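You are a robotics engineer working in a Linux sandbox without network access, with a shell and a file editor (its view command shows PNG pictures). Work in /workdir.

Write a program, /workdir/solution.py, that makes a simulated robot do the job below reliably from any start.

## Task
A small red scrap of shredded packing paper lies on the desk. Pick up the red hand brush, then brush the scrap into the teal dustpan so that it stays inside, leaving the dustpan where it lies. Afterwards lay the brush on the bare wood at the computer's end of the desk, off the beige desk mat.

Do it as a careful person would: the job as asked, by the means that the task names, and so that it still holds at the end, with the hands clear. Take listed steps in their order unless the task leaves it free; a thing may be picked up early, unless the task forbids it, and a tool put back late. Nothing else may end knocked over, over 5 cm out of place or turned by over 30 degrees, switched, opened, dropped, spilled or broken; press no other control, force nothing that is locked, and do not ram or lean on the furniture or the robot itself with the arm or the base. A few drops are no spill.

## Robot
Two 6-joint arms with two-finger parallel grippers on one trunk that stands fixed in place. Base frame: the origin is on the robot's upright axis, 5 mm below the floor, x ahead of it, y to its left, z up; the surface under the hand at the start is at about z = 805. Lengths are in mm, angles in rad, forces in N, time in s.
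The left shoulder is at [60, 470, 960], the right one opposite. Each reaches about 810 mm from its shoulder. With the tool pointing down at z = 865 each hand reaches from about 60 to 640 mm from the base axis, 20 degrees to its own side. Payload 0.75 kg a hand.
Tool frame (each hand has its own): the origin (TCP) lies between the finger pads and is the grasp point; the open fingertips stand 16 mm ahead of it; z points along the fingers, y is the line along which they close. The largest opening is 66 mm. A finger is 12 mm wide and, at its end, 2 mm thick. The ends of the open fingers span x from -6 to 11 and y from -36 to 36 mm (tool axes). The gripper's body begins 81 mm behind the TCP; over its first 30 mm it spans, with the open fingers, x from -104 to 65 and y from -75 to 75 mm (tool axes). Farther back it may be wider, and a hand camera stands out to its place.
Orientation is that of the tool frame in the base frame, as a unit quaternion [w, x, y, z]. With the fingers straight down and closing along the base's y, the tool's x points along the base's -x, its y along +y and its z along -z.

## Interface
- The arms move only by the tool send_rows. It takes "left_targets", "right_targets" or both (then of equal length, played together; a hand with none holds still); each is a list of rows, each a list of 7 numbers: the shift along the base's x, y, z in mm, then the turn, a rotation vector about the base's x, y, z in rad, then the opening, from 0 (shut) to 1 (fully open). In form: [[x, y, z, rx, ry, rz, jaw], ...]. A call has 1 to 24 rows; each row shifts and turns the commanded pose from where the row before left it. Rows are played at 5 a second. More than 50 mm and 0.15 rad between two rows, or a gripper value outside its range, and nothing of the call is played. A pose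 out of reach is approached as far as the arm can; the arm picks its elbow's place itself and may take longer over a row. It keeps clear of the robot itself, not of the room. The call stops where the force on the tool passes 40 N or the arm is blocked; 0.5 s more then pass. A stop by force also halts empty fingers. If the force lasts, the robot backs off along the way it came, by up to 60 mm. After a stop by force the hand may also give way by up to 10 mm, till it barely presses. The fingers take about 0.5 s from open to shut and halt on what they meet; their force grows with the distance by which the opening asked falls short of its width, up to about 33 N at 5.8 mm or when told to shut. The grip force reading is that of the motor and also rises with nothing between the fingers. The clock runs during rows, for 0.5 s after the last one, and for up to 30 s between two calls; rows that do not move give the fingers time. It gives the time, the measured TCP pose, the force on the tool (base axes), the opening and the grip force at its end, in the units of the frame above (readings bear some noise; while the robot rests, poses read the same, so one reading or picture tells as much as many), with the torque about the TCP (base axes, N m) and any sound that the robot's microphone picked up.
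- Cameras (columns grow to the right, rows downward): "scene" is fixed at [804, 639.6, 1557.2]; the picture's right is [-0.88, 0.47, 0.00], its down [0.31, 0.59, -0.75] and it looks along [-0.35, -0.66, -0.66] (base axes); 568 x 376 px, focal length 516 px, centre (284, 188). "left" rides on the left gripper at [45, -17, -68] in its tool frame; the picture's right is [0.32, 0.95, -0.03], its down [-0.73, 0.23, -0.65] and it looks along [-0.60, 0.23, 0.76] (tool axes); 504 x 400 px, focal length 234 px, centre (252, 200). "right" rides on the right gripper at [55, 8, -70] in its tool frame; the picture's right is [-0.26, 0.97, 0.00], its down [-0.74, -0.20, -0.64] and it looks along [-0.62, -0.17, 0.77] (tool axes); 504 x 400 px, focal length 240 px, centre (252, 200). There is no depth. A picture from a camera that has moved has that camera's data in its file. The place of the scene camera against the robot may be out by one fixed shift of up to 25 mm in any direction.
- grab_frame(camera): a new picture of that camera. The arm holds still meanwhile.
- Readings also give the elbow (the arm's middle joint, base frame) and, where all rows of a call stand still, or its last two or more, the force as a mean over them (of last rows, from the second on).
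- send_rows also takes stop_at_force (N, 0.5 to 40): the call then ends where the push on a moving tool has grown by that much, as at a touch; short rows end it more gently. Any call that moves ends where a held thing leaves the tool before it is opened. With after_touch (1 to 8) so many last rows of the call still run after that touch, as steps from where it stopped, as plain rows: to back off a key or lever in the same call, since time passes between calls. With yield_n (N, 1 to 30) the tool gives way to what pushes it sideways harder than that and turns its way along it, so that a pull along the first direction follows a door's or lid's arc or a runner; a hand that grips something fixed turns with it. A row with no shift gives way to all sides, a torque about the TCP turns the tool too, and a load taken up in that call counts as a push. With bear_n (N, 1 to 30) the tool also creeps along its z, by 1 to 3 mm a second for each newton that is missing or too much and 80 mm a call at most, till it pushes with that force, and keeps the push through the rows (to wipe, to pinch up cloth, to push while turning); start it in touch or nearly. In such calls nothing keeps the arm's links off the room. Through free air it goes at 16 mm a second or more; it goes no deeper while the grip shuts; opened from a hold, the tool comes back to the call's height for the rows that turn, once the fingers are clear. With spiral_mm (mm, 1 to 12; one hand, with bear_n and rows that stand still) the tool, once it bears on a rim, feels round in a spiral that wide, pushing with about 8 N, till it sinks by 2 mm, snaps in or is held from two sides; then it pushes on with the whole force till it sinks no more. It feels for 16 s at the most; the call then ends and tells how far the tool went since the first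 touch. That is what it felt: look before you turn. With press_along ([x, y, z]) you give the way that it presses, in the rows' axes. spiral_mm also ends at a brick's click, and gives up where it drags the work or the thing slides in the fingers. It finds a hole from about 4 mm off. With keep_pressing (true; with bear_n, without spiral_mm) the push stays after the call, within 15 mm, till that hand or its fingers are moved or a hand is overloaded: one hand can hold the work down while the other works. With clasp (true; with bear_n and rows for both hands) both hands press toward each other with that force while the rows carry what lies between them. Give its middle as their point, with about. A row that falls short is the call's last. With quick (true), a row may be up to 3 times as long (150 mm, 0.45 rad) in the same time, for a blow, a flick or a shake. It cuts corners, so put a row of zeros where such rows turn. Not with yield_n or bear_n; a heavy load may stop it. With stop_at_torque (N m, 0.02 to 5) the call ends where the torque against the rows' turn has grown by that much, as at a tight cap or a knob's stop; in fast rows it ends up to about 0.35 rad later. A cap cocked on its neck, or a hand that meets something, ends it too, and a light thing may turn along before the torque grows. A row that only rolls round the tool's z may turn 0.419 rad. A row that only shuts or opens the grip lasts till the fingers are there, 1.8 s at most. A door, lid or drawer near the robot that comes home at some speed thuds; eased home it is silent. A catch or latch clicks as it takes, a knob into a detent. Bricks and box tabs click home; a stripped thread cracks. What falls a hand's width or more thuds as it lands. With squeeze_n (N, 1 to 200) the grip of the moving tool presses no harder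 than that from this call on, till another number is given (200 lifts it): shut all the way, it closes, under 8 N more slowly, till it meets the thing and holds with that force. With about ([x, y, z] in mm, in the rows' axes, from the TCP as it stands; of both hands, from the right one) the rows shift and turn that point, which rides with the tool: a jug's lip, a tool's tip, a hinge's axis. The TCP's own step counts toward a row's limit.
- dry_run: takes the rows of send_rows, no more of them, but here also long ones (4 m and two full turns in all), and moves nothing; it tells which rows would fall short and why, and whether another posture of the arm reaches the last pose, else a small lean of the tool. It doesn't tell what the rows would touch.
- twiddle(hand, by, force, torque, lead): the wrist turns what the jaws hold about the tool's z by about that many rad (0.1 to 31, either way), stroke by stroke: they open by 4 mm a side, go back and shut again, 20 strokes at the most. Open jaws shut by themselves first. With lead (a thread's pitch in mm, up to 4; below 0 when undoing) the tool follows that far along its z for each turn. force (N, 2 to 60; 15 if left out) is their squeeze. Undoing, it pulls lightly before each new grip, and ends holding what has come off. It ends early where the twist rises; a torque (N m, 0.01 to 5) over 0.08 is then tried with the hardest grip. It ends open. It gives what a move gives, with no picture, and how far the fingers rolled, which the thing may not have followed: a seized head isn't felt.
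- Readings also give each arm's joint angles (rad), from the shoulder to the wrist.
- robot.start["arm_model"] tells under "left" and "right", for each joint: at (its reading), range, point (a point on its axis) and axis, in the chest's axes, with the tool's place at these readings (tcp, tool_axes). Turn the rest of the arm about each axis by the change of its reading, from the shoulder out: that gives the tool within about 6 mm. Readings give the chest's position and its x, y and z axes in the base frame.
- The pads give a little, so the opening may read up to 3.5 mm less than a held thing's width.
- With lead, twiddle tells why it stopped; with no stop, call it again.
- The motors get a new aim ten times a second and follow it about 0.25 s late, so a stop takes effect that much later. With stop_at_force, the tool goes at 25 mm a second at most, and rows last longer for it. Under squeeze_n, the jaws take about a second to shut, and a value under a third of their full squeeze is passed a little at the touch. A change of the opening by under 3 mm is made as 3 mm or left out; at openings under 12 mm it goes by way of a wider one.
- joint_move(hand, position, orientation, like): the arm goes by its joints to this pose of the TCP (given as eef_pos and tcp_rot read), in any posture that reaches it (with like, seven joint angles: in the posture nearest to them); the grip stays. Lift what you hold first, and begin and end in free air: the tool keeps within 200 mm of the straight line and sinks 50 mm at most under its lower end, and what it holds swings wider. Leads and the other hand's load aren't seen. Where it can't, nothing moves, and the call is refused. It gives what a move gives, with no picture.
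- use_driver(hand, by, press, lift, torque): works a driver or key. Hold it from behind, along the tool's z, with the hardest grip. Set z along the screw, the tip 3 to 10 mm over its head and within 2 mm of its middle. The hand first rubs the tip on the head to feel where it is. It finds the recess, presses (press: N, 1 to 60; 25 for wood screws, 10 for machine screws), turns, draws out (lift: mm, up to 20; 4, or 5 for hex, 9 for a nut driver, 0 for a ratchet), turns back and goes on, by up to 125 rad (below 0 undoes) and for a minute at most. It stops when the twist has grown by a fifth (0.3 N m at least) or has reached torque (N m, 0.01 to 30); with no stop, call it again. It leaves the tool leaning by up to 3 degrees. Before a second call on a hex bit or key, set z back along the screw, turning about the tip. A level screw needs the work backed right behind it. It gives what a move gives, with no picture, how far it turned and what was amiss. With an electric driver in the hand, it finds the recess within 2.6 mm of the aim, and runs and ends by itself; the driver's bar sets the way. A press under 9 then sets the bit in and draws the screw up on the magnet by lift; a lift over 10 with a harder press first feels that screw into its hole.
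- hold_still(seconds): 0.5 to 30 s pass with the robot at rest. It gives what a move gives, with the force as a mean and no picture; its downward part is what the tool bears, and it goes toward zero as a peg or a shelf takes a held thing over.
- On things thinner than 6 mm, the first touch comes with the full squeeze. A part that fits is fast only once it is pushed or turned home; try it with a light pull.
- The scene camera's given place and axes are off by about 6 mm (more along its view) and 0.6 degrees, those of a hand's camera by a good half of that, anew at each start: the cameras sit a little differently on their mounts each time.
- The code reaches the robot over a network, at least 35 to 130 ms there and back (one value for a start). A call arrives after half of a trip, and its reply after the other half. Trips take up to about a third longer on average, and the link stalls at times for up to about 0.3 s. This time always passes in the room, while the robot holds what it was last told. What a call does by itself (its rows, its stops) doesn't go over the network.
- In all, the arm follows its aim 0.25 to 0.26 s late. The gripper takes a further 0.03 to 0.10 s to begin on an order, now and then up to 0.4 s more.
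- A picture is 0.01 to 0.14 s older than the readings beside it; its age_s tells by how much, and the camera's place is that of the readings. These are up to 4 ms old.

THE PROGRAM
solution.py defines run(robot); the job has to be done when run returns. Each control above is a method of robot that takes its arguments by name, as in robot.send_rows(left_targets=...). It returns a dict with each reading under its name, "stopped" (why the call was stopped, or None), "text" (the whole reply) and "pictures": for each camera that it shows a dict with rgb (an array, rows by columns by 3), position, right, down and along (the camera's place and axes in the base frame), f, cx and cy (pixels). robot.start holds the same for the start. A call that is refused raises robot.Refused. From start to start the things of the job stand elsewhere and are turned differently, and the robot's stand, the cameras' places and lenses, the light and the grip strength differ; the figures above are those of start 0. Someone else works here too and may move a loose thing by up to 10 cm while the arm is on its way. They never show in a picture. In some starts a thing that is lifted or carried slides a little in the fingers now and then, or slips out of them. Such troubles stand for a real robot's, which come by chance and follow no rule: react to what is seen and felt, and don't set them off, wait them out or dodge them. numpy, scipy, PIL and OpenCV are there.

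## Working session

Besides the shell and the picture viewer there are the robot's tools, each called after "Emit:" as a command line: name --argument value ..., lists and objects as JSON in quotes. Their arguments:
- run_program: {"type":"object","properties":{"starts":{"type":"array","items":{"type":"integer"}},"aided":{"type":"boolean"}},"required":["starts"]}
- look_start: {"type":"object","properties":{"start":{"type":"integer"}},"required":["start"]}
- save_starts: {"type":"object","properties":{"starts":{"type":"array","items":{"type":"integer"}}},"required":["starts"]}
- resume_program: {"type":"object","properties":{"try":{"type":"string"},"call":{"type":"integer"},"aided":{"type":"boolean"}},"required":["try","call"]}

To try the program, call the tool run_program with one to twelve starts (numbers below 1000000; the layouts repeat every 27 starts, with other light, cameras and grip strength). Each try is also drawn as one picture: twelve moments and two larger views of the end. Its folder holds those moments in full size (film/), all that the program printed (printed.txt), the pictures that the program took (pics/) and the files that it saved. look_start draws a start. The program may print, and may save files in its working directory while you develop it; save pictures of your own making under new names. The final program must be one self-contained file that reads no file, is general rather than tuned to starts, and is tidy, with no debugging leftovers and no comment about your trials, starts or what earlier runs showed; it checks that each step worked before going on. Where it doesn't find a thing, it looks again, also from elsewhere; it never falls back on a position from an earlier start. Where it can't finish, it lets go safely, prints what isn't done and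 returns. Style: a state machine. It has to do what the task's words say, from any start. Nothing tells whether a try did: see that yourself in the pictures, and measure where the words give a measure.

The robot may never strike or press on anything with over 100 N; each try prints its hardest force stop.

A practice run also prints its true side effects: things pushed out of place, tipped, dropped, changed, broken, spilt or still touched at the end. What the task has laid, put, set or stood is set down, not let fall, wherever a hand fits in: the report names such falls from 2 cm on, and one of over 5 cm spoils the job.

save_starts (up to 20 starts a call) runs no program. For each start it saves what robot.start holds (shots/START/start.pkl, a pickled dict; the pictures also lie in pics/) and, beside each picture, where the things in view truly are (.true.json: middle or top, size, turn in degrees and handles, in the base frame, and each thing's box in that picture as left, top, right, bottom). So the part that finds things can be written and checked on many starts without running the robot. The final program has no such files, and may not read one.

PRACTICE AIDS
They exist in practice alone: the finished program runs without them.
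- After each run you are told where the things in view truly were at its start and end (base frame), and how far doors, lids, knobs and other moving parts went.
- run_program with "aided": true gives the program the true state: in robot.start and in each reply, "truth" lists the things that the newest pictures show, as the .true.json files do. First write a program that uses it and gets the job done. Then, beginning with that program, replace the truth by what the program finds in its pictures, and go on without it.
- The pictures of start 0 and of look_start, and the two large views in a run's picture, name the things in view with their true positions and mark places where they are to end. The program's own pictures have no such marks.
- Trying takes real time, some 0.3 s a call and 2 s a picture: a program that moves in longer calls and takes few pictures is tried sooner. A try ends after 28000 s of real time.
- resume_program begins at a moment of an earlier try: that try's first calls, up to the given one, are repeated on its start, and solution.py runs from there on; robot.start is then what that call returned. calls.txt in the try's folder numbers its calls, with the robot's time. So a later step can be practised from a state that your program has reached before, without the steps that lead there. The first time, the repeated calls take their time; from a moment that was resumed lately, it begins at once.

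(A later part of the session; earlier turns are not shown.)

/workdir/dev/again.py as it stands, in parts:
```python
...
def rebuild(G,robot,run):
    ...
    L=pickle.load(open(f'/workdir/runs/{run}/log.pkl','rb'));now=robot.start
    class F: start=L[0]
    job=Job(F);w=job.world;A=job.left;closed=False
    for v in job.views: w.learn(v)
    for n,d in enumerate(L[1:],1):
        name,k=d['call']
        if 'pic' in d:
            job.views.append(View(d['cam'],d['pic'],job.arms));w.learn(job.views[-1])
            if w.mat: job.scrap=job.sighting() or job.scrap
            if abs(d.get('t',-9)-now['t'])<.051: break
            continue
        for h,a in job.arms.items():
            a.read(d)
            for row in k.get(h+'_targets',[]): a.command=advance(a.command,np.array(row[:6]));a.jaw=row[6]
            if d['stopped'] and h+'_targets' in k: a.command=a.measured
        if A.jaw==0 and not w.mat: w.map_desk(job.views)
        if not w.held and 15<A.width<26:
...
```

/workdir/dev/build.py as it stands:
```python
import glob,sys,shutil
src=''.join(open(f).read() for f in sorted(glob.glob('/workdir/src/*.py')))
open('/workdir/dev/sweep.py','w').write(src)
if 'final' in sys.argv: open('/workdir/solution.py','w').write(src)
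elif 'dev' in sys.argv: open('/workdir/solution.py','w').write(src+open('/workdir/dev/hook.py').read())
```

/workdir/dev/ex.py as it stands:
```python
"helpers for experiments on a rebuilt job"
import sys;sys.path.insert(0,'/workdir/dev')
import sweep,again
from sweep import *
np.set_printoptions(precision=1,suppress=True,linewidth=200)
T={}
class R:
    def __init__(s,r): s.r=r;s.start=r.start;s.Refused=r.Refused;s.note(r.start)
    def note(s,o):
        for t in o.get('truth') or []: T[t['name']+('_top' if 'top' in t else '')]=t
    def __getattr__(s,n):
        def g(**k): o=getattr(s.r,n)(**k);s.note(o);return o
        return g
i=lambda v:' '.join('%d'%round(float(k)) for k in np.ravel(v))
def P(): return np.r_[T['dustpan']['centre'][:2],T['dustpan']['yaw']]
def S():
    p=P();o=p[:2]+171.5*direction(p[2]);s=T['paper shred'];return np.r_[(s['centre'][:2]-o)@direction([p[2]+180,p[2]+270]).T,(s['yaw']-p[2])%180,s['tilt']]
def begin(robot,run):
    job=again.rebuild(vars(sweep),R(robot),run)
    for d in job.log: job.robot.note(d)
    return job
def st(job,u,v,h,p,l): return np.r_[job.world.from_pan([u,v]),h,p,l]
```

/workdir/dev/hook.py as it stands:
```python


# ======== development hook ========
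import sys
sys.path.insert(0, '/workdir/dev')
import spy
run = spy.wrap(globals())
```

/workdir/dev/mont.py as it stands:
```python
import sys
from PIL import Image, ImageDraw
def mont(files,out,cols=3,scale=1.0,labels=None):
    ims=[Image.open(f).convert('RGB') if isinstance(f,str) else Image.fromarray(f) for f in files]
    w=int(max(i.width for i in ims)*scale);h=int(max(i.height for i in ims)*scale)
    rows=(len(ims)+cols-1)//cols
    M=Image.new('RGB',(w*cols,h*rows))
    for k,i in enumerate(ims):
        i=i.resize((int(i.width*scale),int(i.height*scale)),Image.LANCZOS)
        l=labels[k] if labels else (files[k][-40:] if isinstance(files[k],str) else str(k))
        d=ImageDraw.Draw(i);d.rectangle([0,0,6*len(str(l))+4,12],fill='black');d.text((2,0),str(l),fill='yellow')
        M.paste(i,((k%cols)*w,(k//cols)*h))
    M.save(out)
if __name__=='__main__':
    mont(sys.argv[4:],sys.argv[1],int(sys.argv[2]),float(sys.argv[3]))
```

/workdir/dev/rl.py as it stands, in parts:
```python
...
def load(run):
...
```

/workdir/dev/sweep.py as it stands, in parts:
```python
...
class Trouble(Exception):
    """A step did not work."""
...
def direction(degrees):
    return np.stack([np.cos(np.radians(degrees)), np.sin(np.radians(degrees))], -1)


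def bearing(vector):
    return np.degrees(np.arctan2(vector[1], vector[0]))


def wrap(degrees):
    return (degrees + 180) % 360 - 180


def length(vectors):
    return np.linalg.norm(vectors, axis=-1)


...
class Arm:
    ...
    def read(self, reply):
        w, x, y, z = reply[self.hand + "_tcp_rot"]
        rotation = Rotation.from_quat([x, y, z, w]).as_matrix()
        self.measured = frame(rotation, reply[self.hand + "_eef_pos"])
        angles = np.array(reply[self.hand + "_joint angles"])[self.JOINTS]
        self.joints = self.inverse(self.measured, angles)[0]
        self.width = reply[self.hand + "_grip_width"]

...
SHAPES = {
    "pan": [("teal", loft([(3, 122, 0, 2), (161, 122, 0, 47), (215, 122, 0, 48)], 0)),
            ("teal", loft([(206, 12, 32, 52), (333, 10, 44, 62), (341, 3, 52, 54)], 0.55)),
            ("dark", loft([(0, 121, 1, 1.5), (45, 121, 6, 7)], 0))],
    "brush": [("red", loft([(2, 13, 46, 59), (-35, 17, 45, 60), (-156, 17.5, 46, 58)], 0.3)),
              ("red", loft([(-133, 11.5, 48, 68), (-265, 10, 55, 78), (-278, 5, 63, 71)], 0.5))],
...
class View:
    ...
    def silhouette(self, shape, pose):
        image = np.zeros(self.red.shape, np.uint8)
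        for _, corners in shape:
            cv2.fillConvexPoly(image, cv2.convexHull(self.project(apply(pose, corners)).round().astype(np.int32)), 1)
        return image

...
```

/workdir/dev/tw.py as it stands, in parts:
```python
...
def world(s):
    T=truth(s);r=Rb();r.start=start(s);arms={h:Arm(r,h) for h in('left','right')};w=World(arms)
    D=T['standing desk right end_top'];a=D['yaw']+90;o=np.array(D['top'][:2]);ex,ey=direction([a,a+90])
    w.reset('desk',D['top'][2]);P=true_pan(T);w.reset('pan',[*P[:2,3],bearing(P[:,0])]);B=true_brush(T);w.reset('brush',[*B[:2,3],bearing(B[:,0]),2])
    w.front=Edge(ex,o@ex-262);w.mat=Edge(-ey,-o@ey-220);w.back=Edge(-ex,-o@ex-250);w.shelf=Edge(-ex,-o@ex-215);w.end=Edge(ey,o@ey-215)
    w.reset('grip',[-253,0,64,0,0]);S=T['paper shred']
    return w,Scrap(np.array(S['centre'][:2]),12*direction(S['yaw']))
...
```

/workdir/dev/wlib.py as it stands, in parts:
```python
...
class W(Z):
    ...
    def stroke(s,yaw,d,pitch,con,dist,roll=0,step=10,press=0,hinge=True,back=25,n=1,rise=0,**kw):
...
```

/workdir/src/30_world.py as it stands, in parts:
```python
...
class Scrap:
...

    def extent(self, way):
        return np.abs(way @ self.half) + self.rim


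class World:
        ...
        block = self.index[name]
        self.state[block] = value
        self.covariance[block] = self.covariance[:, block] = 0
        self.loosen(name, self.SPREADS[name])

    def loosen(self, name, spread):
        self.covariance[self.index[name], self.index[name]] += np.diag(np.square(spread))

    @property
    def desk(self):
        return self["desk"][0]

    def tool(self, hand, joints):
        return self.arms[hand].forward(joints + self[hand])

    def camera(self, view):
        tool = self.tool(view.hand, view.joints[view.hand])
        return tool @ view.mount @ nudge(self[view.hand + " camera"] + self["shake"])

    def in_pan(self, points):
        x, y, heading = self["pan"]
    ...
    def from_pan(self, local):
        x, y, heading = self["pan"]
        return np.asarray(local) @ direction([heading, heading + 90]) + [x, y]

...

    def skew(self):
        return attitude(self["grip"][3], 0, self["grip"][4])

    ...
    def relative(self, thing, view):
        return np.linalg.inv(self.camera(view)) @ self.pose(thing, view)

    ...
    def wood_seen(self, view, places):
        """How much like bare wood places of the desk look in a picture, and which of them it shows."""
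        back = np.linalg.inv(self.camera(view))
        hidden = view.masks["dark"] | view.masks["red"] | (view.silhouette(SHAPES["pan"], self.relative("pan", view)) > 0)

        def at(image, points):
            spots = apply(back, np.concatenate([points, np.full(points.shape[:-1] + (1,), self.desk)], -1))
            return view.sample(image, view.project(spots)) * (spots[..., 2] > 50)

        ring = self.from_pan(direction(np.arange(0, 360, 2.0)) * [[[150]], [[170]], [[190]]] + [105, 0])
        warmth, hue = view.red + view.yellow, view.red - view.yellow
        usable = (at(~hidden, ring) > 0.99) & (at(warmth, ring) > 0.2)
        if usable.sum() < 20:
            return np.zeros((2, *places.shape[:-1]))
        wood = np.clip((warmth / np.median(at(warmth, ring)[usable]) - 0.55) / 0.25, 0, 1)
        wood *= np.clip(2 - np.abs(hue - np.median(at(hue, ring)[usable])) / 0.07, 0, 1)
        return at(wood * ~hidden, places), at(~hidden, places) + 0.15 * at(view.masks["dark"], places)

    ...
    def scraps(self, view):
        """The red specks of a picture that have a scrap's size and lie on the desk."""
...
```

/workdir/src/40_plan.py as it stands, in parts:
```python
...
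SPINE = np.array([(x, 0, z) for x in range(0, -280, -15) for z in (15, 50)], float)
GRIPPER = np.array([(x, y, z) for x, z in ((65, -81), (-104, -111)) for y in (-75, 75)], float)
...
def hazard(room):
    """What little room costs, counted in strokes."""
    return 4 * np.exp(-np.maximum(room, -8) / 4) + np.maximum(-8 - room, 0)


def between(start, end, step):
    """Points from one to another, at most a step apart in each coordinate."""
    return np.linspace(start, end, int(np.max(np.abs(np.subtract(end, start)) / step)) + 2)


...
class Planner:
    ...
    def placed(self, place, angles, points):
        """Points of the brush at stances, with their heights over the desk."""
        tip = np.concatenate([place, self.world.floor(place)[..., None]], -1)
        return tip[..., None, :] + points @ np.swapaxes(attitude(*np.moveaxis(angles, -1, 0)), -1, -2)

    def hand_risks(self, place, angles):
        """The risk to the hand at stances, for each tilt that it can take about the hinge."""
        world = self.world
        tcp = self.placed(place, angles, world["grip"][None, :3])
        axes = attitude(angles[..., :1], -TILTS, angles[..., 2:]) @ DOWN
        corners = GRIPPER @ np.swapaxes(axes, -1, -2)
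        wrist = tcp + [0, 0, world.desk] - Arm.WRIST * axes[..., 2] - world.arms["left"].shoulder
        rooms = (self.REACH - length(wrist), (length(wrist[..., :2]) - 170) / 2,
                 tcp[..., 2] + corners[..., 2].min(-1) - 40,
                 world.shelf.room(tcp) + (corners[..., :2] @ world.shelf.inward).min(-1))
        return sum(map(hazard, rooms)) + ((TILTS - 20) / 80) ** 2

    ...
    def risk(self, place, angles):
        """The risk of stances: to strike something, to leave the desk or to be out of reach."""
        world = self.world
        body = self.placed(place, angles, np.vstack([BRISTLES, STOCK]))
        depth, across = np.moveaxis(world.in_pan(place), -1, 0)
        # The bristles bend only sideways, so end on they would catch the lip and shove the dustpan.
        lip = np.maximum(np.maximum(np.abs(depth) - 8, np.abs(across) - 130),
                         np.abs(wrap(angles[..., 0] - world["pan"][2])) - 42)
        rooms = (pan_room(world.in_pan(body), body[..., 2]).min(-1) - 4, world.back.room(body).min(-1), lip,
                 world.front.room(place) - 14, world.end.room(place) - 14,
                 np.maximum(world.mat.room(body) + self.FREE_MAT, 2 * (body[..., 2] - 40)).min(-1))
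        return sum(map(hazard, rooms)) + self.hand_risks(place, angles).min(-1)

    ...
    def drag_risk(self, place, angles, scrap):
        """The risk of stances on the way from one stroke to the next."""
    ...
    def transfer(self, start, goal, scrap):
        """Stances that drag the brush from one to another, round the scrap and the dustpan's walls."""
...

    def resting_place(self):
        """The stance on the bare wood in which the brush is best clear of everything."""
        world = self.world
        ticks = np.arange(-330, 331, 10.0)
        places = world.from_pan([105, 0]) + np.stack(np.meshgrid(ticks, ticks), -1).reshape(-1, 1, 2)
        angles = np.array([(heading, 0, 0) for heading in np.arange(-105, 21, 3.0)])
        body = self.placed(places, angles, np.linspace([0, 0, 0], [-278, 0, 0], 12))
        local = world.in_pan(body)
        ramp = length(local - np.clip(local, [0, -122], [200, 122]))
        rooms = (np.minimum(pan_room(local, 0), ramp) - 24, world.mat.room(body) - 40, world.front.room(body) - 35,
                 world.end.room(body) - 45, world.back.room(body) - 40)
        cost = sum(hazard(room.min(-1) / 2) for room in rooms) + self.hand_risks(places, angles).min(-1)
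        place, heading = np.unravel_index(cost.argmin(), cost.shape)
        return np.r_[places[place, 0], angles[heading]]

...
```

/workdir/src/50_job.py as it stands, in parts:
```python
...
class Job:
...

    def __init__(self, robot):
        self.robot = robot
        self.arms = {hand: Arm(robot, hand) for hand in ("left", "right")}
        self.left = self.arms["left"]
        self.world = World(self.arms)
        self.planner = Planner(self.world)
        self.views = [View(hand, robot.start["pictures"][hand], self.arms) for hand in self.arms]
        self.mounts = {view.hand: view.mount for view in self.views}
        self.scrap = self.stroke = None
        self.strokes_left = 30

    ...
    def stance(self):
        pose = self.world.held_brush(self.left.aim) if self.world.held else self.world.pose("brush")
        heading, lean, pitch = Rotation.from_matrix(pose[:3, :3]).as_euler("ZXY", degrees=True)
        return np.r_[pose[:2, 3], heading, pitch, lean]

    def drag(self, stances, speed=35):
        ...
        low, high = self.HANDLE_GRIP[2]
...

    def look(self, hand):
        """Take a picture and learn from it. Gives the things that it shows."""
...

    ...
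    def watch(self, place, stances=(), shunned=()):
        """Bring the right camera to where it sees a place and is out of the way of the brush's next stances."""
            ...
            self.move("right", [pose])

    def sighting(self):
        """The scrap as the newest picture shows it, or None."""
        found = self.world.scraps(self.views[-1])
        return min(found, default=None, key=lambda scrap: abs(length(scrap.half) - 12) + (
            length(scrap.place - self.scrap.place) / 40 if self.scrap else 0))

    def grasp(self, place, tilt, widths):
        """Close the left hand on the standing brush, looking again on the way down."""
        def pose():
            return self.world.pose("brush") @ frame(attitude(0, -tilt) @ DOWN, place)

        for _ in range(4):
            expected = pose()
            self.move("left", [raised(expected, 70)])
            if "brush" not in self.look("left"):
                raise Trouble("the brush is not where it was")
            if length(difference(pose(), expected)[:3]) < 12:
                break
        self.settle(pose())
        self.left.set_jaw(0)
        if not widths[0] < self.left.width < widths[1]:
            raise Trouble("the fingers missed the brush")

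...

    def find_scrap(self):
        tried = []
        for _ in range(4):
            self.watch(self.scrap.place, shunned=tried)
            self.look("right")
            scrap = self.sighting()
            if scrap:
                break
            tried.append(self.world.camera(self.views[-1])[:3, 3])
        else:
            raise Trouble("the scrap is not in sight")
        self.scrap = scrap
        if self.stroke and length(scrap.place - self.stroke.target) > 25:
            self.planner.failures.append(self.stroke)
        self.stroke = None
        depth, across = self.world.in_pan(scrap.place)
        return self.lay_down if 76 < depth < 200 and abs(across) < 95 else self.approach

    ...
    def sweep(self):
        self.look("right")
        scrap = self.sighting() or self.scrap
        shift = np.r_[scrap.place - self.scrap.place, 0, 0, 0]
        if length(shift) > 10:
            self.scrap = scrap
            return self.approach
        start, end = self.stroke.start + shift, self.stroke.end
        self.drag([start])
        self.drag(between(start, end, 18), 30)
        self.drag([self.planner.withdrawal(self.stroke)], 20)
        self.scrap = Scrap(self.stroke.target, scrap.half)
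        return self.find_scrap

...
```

View /workdir/dev/m.png

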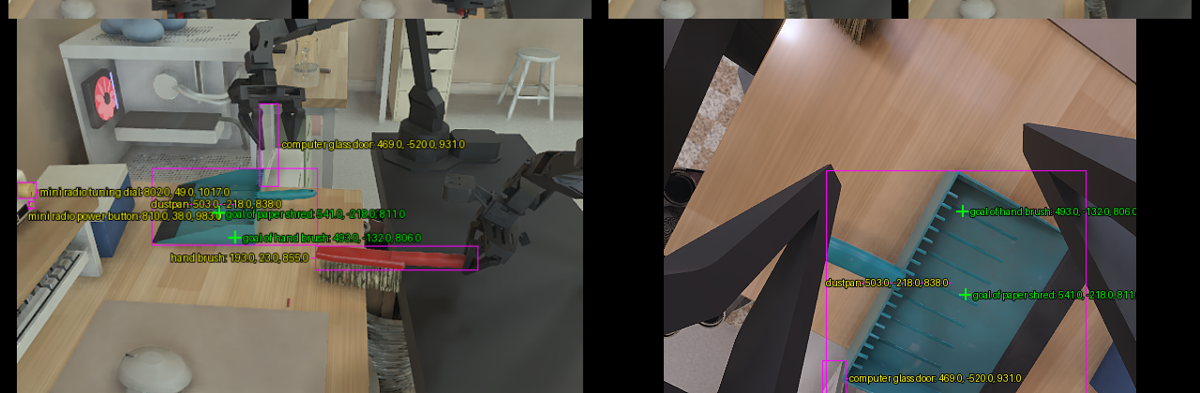

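```bash
cd /workdir
python - <<'E'
import re
def sub(f,a,b,n=1):
    s=open(f).read();assert s.count(a)>=1,(f,a);open(f,'w').write(s.replace(a,b) if n==0 else s.replace(a,b,n))
f='src/40_plan.py'
sub(f,'''        corners = GRIPPER @ np.swapaxes(axes, -1, -2)
''','''        corners = tcp[..., None, :] + GRIPPER @ np.swapaxes(axes, -1, -2)
''')
sub(f,'''                 tcp[..., 2] + corners[..., 2].min(-1) - 40,
                 world.shelf.room(tcp) + (corners[..., :2] @ world.shelf.inward).min(-1))
''','''                 np.minimum(corners[..., 2] - 40, world.plate_room(corners) - 25).min(-1),
                 world.shelf.room(corners).min(-1))
''')
sub(f,'''                 world.front.room(place) - 14, world.end.room(place) - 14,
''','''                 world.front.room(place) - 14, world.end.room(place) - 14, world.plate_room(body).min(-1) - 6,
''')
sub(f,'''    def resting_place(self):''','''    def aside(self, stance, scrap, lens):
        """A stance nearby in which the brush is well out of the line from a camera to the scrap."""
        ticks = np.arange(-200, 201, 20.0)
        places = stance[:2] + np.stack(np.meshgrid(ticks, ticks), -1).reshape(-1, 1, 2)
        angles = np.array([(heading, pitch, 0) for heading in range(-100, 21, 15) for pitch in (5, 20)], float)
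        spine = self.placed(places, angles, SPINE[:22:4])[..., None, :2]
        room = length(spine - np.linspace(scrap.place, (scrap.place + lens[:2]) / 2, 5)).min((-2, -1))
        cost = (self.drag_risk(places, angles, scrap) + hazard((room - 60) / 2)
                + length(places - stance[:2]) / 300 + np.abs(angles[:, 0] - stance[2]) / 200)
        place, angle = np.unravel_index(cost.argmin(), cost.shape)
        return np.r_[places[place, 0], angles[angle]]

    def resting_place(self):''')
f='src/30_world.py'
sub(f,'''    def skew(self):''','''    def plate_room(self, points):
        """How far points, given with their heights over the desk, are from the plate that carries the arms."""
        return np.maximum(points[..., 0] - 180, points[..., 2] + self.desk - 836)

    def skew(self):''')
sub(f,'''    def extent(self, way):''','''    @property
    def whole(self):
        return length(self.half) > 8.5

    def extent(self, way):''')
sub(f,'''        hidden = view.masks["dark"] | view.masks["red"] | (view.silhouette(SHAPES["pan"], self.relative("pan", view)) > 0)
''','''        hidden = np.any([*view.masks.values(), view.silhouette(SHAPES["pan"], self.relative("pan", view))], 0)
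''')
f='src/50_job.py'
s=open(f).read()
a=s.index('    def sighting(self):');b=s.index('    def grasp(')
s=s[:a]+'''    def sighting(self, views):
        """The scrap as these pictures best show it, or None."""
        def doubt(scrap):
            return abs(length(scrap.half) - 12) + (min(length(scrap.place - self.scrap.place) / 60, 2) if self.scrap else 0)

        return min((scrap for view in views for scrap in self.world.scraps(view)), key=doubt, default=None)

    def spot_scrap(self, places):
        """Look at places, each time from elsewhere, until the whole scrap shows. Gives the best sighting."""
        lenses, scrap = [], None
        for place in places:
            self.watch(place, shunned=lenses)
            self.look("right")
            lenses.append(self.world.camera(self.views[-1])[:3, 3])
            scrap = self.sighting(self.views[-len(lenses):])
            if scrap and scrap.whole:
                break
        return scrap

    def travel(self, goal):
        """Drag the brush to a stance while the right camera keeps out of its way."""
        path = self.planner.transfer(self.stance(), goal, self.scrap)
        self.watch(self.scrap.place, path)
        self.drag(path)

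'''+s[b:]
a=s.index('    def find_scrap(self):');b=s.index('        if self.stroke and length')
s=s[:a]+'''    def find_scrap(self):
        """Look where the scrap should be, then with the brush out of the way, then all round the dustpan."""
        scrap = self.spot_scrap([self.scrap.place] * 2)
        if not (scrap and scrap.whole):
            self.travel(self.planner.aside(self.stance(), self.scrap, self.tool("right")[:3, 3]))
            origin = self.stroke.scrap if self.stroke else self.scrap.place
            scrap = self.spot_scrap(np.linspace(self.scrap.place, origin, 3)) or self.spot_scrap(self.world.from_pan(self.ROUND))
        if not scrap:
            raise Trouble("the scrap is not in sight")
        self.scrap = scrap
'''+s[b:]
s=s.replace('scrap = self.sighting() or self.scrap','scrap = self.sighting(self.views[-1:])\n        scrap = scrap if scrap and scrap.whole else self.scrap')
s=s.replace('''
    def __init__(self, robot):''','''    ROUND = [(130, 0), (-70, 0), (-40, -170), (-40, 170), (150, -190), (150, 190), (330, -130), (330, 130)]

    def __init__(self, robot):''')
open(f,'w').write(s)
sub('dev/again.py','job.sighting()','job.sighting(job.views[-1:])')
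E
python dev/build.py
cat > dev/sub.py <<'E'
def sub(f,a,b):
    import glob
    f=f if '.' in f else glob.glob(f'/workdir/src/*{f}*')[0]
    s=open(f).read();assert s.count(a)==1,(f,s.count(a),a);open(f,'w').write(s.replace(a,b))
def cut(f,a,z,b):
    import glob
    f=f if '.' in f else glob.glob(f'/workdir/src/*{f}*')[0]
    s=open(f).read();assert s.count(a)==1,(f,s.count(a),a);i=s.index(a);k=s.index(z,i+1) if z else len(s);open(f,'w').write(s[:i]+b+s[k:])
E
cat > solution.py <<'E'
import sys;sys.path.insert(0,'/workdir/dev')
from ex import *
import pickle,traceback
def run(robot):
  try:
    j=begin(robot,'023_start16');rng=np.random.default_rng(1);out=[];w=j.world;pl=j.planner
    c=w.from_pan([300,-200]);j.find_scrap()
    n=0
    while len(out)<120 and n<9000:
        n+=1;s=j.scrap.place
        if length(s-c)>140: print('lost');break
        course=bearing(c-s)+rng.uniform(-1,1)*(180 if length(c-s)<15 else 65 if length(c-s)<50 else 35)
        phi=rng.choice([55,70,90,115,140])*rng.choice([-1,1]);h=wrap(course-phi)
        if not -100<h<-20: continue
        p=rng.choice([8,14,20,27]);a=rng.choice([-2,-7,-13,-22]);l=rng.choice([-20,0,20,35])
        way=direction(course);t=s-a*direction(h);A=np.r_[t-way*40,h,p,-np.sign(phi)*l];B=A+np.r_[way*85,0,0,0]
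        if max(pl.risk(k[:2],k[2:]) for k in(A,B,np.r_[A[:3],0,0]))>1: continue
        path=pl.transfer(j.stance(),np.r_[A[:3],5,0],j.scrap)[::-2][::-1]+[np.r_[A[:3],-1,0]];W=np.r_[B[:2]-way*45,h,p,0]
        j.watch(s+way*45,path+[A,B,W]);j.drag(path)
        ang=(np.sign(phi)*(bearing(j.scrap.half)-h))%180
        j.drag([A]);j.drag(between(A,B,18),30);j.drag([W]);j.scrap=Scrap(s+way*40,j.scrap.half);j.find_scrap();d=j.scrap.place-s
        out.append((abs(phi),p,l,a,np.sign(phi),d@way,-np.sign(phi)*d@direction(course+90),ang,len(out)))
        pickle.dump(out,open('res.pkl','wb'))
  except Exception: print(traceback.format_exc()[-400:])
  print(len(out));j.robot.grab_frame(camera='right')
E
```

```text
(no output)
```

Emit:
resume_program --try "023_start16" --call 26 --aided true

```text
start 16: the program ran to its end; ended at 323 s after 152 calls; force stops 0; side effects: hand brush is still touched; picture: runs/029_start16/film.png
truly, at the start (base frame, mm): hand brush middle [416.0, 133.0, 847.0], turned -93.0 degrees; paper shred middle [329.0, 21.0, 807.0], turned 57.0 degrees; dustpan top [541.0, -218.0, 811.0], turned 0.0 degrees; standing desk right end top [493.0, -132.0, 806.0], turned -93.0 degrees; mouse middle [573.0, 246.0, 829.0], turned -105.0 degrees; dustpan middle [503.0, -218.0, 837.0], turned 0.0 degrees; computer glass door middle [469.0, -520.0, 931.0], turned to 0.0 degrees (shut 0.0, open 100.0); desk keyboard menu key middle [571.0, 417.0, 835.0], slid to -0.0 (shut 0.0, open 4.0); desk keyboard function key middle [572.0, 441.0, 835.0], slid to -0.0 (shut 0.0, open 4.0)
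truly, at the end (base frame, mm): hand brush middle [272.0, 151.0, 856.0], turned -85.0 degrees; dustpan top [541.0, -218.0, 811.0], turned 0.0 degrees; standing desk right end top [493.0, -132.0, 806.0], turned -93.0 degrees; mouse middle [573.0, 246.0, 829.0], turned -105.0 degrees; wrist rest middle [471.0, 525.0, 818.0], turned -91.0 degrees; desk keyboard second shift key middle [590.0, 407.0, 835.0], slid to -0.0 (shut 0.0, open 4.0); desk mat middle [531.0, 527.0, 807.0], turned -93.0 degrees; desk keyboard space key middle [573.0, 536.0, 835.0], slid to -0.0 (shut 0.0, open 4.0); desk keyboard middle [611.0, 523.0, 818.0], turned -91.0 degrees
truly, parts that move: computer glass door turns from 0 (shut) to 100 (open) degrees: 0 at the start, 0 to 0 on the way, 0 at the end; desk keyboard menu key slides from 0 (shut) to 4 (open) mm: -0 at the start, -0 to -0 on the way, -0 at the end; desk keyboard function key slides from 0 (shut) to 4 (open) mm: -0 at the start, -0 to -0 on the way, -0 at the end; mini radio tuning dial turns from 0 (shut) to 270 (open) degrees: 0 at the start, 0 to 0 on the way, 0 at the end; mini radio power button slides from 0 (shut) to 2 (open) mm: -0 at the start, -0 to -0 on the way, -0 at the end; standing desk slides from 0 (shut) to 220 (open) mm: 0.1 at the start, 0.1 to 0.6 on the way, 0.3 at the end; monitor power button slides from 0 (shut) to 2 (open) mm: -0 at the start, -0 to -0 on the way, -0 at the end; desk up button slides from 0 (shut) to 2 (open) mm: -0 at the start, -0 to -0 on the way, -0 at the end
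n.py", line 21, in run
    j.drag([A]);j.drag(between(A,B,18),30);j.drag([W]);j.scrap=Scrap(s+way*40,j.scrap.half);j.find_scrap();d=j.scrap.place-s
                                                                                            ~~~~~~~~~~~~^^
  File "/workdir/dev/sweep.py", line 1071, in find_scrap
    raise Trouble("the scrap is not in sight")
sweep.Trouble: the scrap is not in sight

13
```

```bash
cd /workdir && python - <<'E'
import pickle,numpy as np
np.set_printoptions(precision=0,suppress=True);print(np.array(pickle.load(open('/workdir/runs/029_start16/res.pkl','rb'))).round().astype(int))
E
cd dev; python mont.py m.png 5 .62 $(ls ../runs/029_start16/pics/*.png | tail -16 | head -10)
```

```text
[[ 55  20 -20 -22   1   1   0 155   0]
 [ 55  27  20  -2   1  52   3 143   1]
 [140  14  20  -7   1  62  -2 155   2]
 [ 70  20  35 -22  -1  67   5  76   3]
 [ 70   8  35 -22  -1  71  -3  46   4]
 [ 70  14   0 -13   1  40  -4 121   5]
 [ 70  27 -20  -7   1 -31 -26  98   6]
 [ 90  20 -20  -7   1  37  -3 125   7]
 [ 70  14  20 -22   1  64   3 153   8]
 [ 90  27  35  -2  -1  67  -1  16   9]
 [115  14  35 -22   1  54   9 102  10]
 [ 70   8 -20  -2  -1  50  -1  62  11]
 [115  27  35  -7   1 -10  -6  92  12]]
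```

View /workdir/dev/m.png

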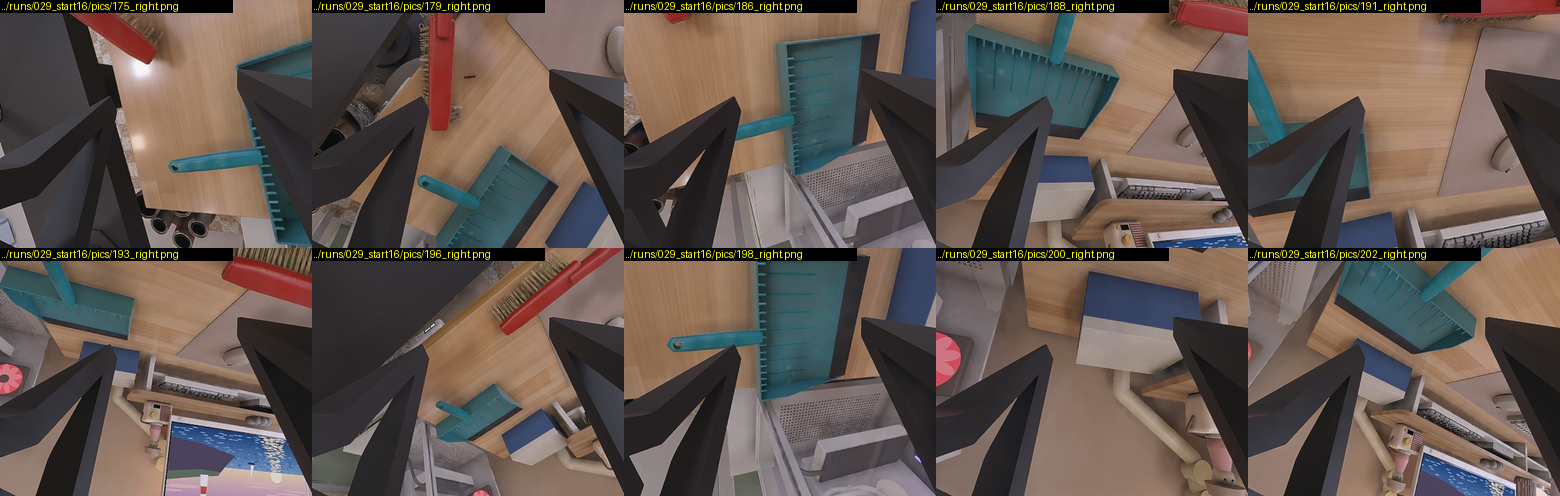

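```bash
cd /workdir && sed -n '176,197p' runs/029_start16/calls.txt | cut -c1-110; cd dev; python mont.py m.png 4 .7 $(ls ../runs/029_start16/pics/*.png | tail -5 | head -4) ../runs/029_start16/film/{08,09,10,11}*
```

```text
176 322.0 s send_rows
177 322.1 s grab_frame
178 322.6 s grab_frame
```

View /workdir/dev/m.png

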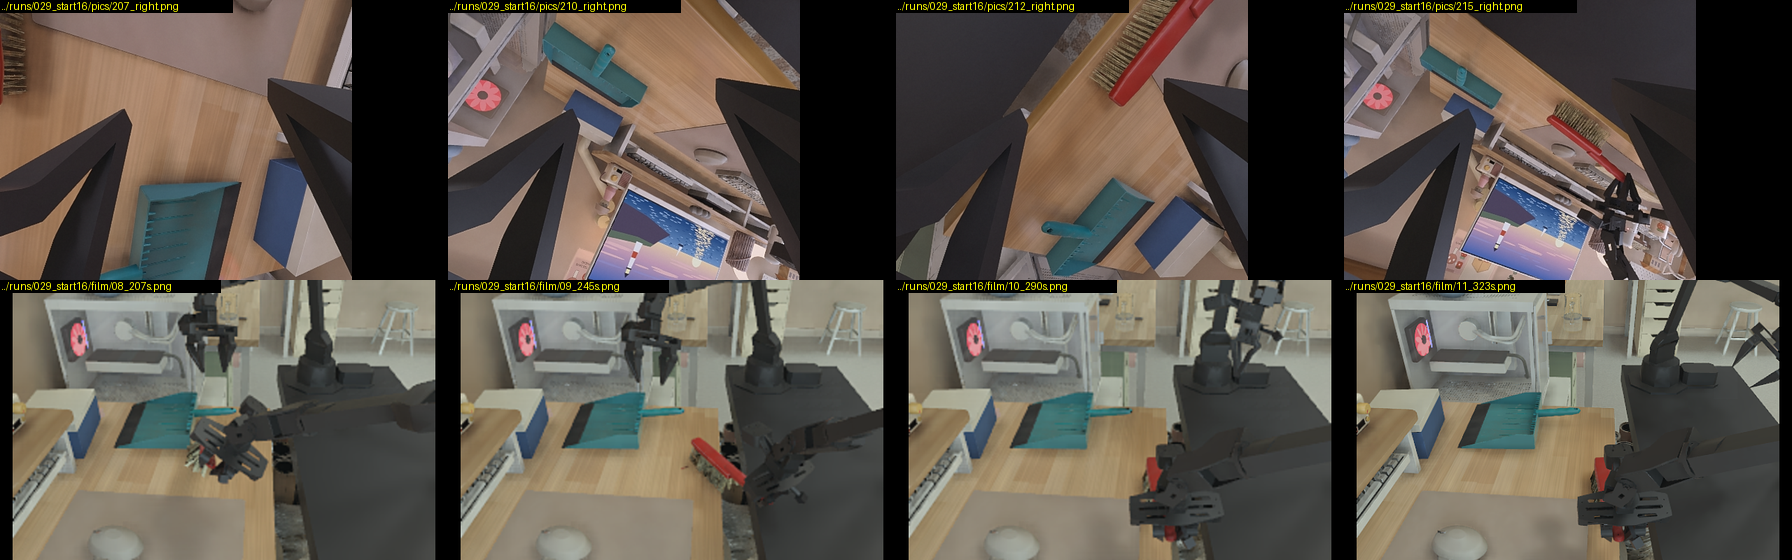

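```bash
cd /workdir/dev
python - <<'E'
from sub import *
cut('job','    def spot_scrap(','    def travel(','''    def spot_scrap(self, places):
        """Look at places, each time from elsewhere, until the whole scrap shows. Gives the best sighting."""
        tried, scrap = [], None
        for place in places:
            self.watch(place, shunned=[lens for spot, lens in tried if length(spot - place) < 50])
            self.look("right")
            tried.append((place, self.world.camera(self.views[-1])[:3, 3]))
            scrap = self.sighting(self.views[-len(tried):])
            if scrap and scrap.whole:
                break
        return scrap

    def swing_on_heel(self):
        """Press the handle down, which lifts the tip, and swing the tip off whatever lies under it."""
        now = self.stance()
        heel = now[:2] - 150 * direction(now[2])
        swung = min((np.r_[heel + 150 * direction(now[2] + turn), now[2] + turn, 0, 0] for turn in (25, -25)),
                    key=lambda stance: self.planner.risk(stance[:2], stance[2:]))
        self.drag([np.r_[now[:3], -2.5, 0], np.r_[swung[:3], -2.5, 0], np.r_[swung[:3], 5, 0]], 15)

''')
cut('job','    def find_scrap(','        if not scrap:\n            raise','''    def find_scrap(self):
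        """Look where the scrap should be, along the last stroke, under the brush and all round the dustpan."""
        scrap = self.spot_scrap([self.scrap.place] * 2)
        if not (scrap and scrap.whole):
            self.travel(self.planner.aside(self.stance(), self.scrap, self.tool("right")[:3, 3]))
            scrap = self.spot_scrap(np.linspace(self.scrap.place, self.stroke.scrap if self.stroke else self.scrap.place, 3))
        if not (scrap and scrap.whole):
            tip = self.stance()[:2]
            self.swing_on_heel()
            scrap = self.spot_scrap([tip, tip]) or scrap or self.spot_scrap(self.world.from_pan(self.ROUND))
''')
sub('plan',"for heading in range(-100, 21, 15) for pitch in (5, 20)]","for heading in range(-100, 21, 10)]")
sub('plan',"np.array([(heading, pitch, 0) for heading in range(-100","np.array([(heading, 3, 0) for heading in range(-100")
sub('plan',"hazard((room - 60) / 2)\n","hazard((room - 60) / 2) + hazard(self.world.front.room(places) / 2 - 20)\n")
sub('../solution.py',"l=rng.choice([-20,0,20,35])","l=rng.choice([8,22,35])")
sub('../solution.py',"default_rng(1)","default_rng(2)")
sub('../solution.py',"j.find_scrap();d=j.scrap.place-s","nv=len(j.views);j.find_scrap();d=j.scrap.place-s")
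sub('../solution.py',"ang,len(out)))","ang,len(j.views)-nv,len(out)))")
sub('../solution.py',"if length(s-c)>140","if length(s-c)>180")
E
python build.py
```

```text
(no output)
```

Emit:
resume_program --try "023_start16" --call 26

```text
start 16: the program ran to its end; ended at 888 s after 443 calls; force stops 0; side effects: shred on the floor; hand brush is still touched; picture: runs/030_start16/film.png
truly, at the start (base frame, mm): hand brush middle [416.0, 133.0, 847.0], turned -93.0 degrees; paper shred middle [329.0, 21.0, 807.0], turned 57.0 degrees; dustpan top [541.0, -218.0, 811.0], turned 0.0 degrees; standing desk right end top [493.0, -132.0, 806.0], turned -93.0 degrees; mouse middle [573.0, 246.0, 829.0], turned -105.0 degrees; dustpan middle [503.0, -218.0, 837.0], turned 0.0 degrees; computer glass door middle [469.0, -520.0, 931.0], turned to 0.0 degrees (shut 0.0, open 100.0); desk keyboard menu key middle [571.0, 417.0, 835.0], slid to -0.0 (shut 0.0, open 4.0); desk keyboard function key middle [572.0, 441.0, 835.0], slid to -0.0 (shut 0.0, open 4.0)
truly, at the end (base frame, mm): hand brush middle [253.0, -12.0, 859.0], turned -36.0 degrees; dustpan top [541.0, -219.0, 815.0], turned 0.0 degrees; standing desk right end top [493.0, -132.0, 810.0], turned -93.0 degrees; desk standing height button middle [220.0, -250.0, 747.0], slid to -0.0 (shut 0.0, open 2.0); computer glass door middle [469.0, -520.0, 931.0], turned to 0.0 degrees (shut 0.0, open 100.0); dustpan middle [504.0, -219.0, 842.0], turned 0.0 degrees
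truly, parts that move: computer glass door turns from 0 (shut) to 100 (open) degrees: 0 at the start, 0 to 0 on the way, 0 at the end; desk keyboard menu key slides from 0 (shut) to 4 (open) mm: -0 at the start, -0 to -0 on the way, -0 at the end; desk keyboard function key slides from 0 (shut) to 4 (open) mm: -0 at the start, -0 to -0 on the way, -0 at the end; mini radio tuning dial turns from 0 (shut) to 270 (open) degrees: 0 at the start, 0 to 0 on the way, 0 at the end; mini radio power button slides from 0 (shut) to 2 (open) mm: -0 at the start, -0 to -0 on the way, -0 at the end; standing desk slides from 0 (shut) to 220 (open) mm: 0.1 at the start, 0.1 to 2.5 on the way, 2.5 at the end; desk up button slides from 0 (shut) to 2 (open) mm: -0 at the start, -0 to -0 on the way, -0 at the end; desk down button slides from 0 (shut) to 2 (open) mm: -0 at the start, -0 to -0 on the way, -0 at the end
g([A]);j.drag(between(A,B,18),30);j.drag([W]);j.scrap=Scrap(s+way*40,j.scrap.half);nv=len(j.views);j.find_scrap();d=j.scrap.place-s
                                                                                                            ~~~~~~~~~~~~^^
  File "/workdir/dev/sweep.py", line 1082, in find_scrap
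    raise Trouble("the scrap is not in sight")
sweep.Trouble: the scrap is not in sight

51
```

```bash
cd /workdir && cat > dev/res.py <<'E'
import pickle,numpy as np,sys,itertools
R=np.vstack([pickle.load(open(f,'rb')) for f in sys.argv[1:]]).round().astype(int)
for k,g in itertools.groupby(sorted(map(tuple,R),key=lambda r:(r[1],r[0],r[3],r[2])),key=lambda r:(r[1],r[0])):
    print('p%d phi%d:'%k,' | '.join('a%d l%d %d,%d%s'%(r[3],r[2],r[5],r[6],'' if r[5]>38 else ' FAIL(%d)'%r[7])+'*'*(r[8]>2) for r in g))
E
python dev/res.py runs/030*/res.pkl
```

```text
Traceback (most recent call last):
  File "/workdir/dev/res.py", line 4, in <module>
    print('p%d phi%d:'%k,' | '.join('a%d l%d %d,%d%s'%(r[3],r[2],r[5],r[6],'' if r[5]>38 else ' FAIL(%d)'%r[7])+'*'*(r[8]>2) for r in g))
                         ~~~~~~~~~~^^^^^^^^^^^^^^^^^^^^^^^^^^^^^^^^^^^^^^^^^^^^^^^^^^^^^^^^^^^^^^^^^^^^^^^^^^^^^^^^^^^^^^^^^^^^^^^^^^^^^
  File "/workdir/dev/res.py", line 4, in <genexpr>
    print('p%d phi%d:'%k,' | '.join('a%d l%d %d,%d%s'%(r[3],r[2],r[5],r[6],'' if r[5]>38 else ' FAIL(%d)'%r[7])+'*'*(r[8]>2) for r in g))
                                                                                                                ~~~^^~~~~~~~
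TypeError: can't multiply sequence by non-int of type 'numpy.bool'
```

```bash
cd /workdir && sed -i "s/'\*'\*(r\[8\]>2)/'*'*int(r[8]>2)/" dev/res.py; python dev/res.py runs/030*/res.pkl; cd dev; python mont.py m.png 5 .62 $(ls ../runs/030_start16/pics/*.png | tail -21 | head -10)
```

```text
p8 phi55: a-22 l22 56,-5 | a-2 l8 8,10 FAIL(123)
p8 phi70: a-22 l22 66,-8 | a-2 l8 5,9 FAIL(77)* | a-2 l35 -10,8 FAIL(42)*
p8 phi90: a-13 l8 49,-1 | a-7 l35 82,-1
p8 phi115: a-13 l8 62,-2 | a-13 l35 69,3
p8 phi140: a-13 l35 42,28 | a-13 l35 23,27 FAIL(179) | a-7 l8 65,2 | a-7 l22 22,15 FAIL(154) | a-2 l22 78,0 | a-2 l35 6,23 FAIL(43) | a-2 l35 -2,17 FAIL(150)
p14 phi55: a-22 l22 57,-2 | a-22 l22 54,-3 | a-13 l22 15,-14 FAIL(157)* | a-7 l8 37,-13 FAIL(155) | a-2 l22 14,14 FAIL(63)
p14 phi70: a-22 l22 72,-3 | a-13 l22 54,-1 | a-13 l22 55,-2 | a-7 l35 56,2
p14 phi90: a-22 l35 39,-2 | a-2 l22 58,1
p14 phi140: a-13 l8 52,-1 | a-7 l8 39,-8* | a-2 l8 -14,-29 FAIL(125)* | a-2 l22 61,-3
p20 phi55: a-22 l22 12,-4 FAIL(125)* | a-13 l35 -14,1 FAIL(11)* | a-2 l22 5,12 FAIL(142)*
p20 phi70: a-22 l35 51,-2 | a-13 l8 -8,-7 FAIL(17)* | a-7 l8 57,1
p20 phi90: a-22 l35 0,0 FAIL(98)*
p20 phi115: a-13 l35 -10,-9 FAIL(114)* | a-7 l22 -15,-12 FAIL(146)*
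p27 phi55: a-13 l35 -2,3 FAIL(115)* | a-7 l35 21,-14 FAIL(21)* | a-2 l8 32,20 FAIL(113)
p27 phi90: a-22 l8 -2,-1 FAIL(172)* | a-7 l8 4,-19 FAIL(155)* | a-7 l35 64,-1 | a-2 l22 -14,-8 FAIL(160)*
p27 phi115: a-22 l22 4,1 FAIL(142)*
p27 phi140: a-13 l22 -54,-66 FAIL(130)* | a-7 l35 -17,2 FAIL(32)* | a-2 l35 -24,14 FAIL(169)*
```

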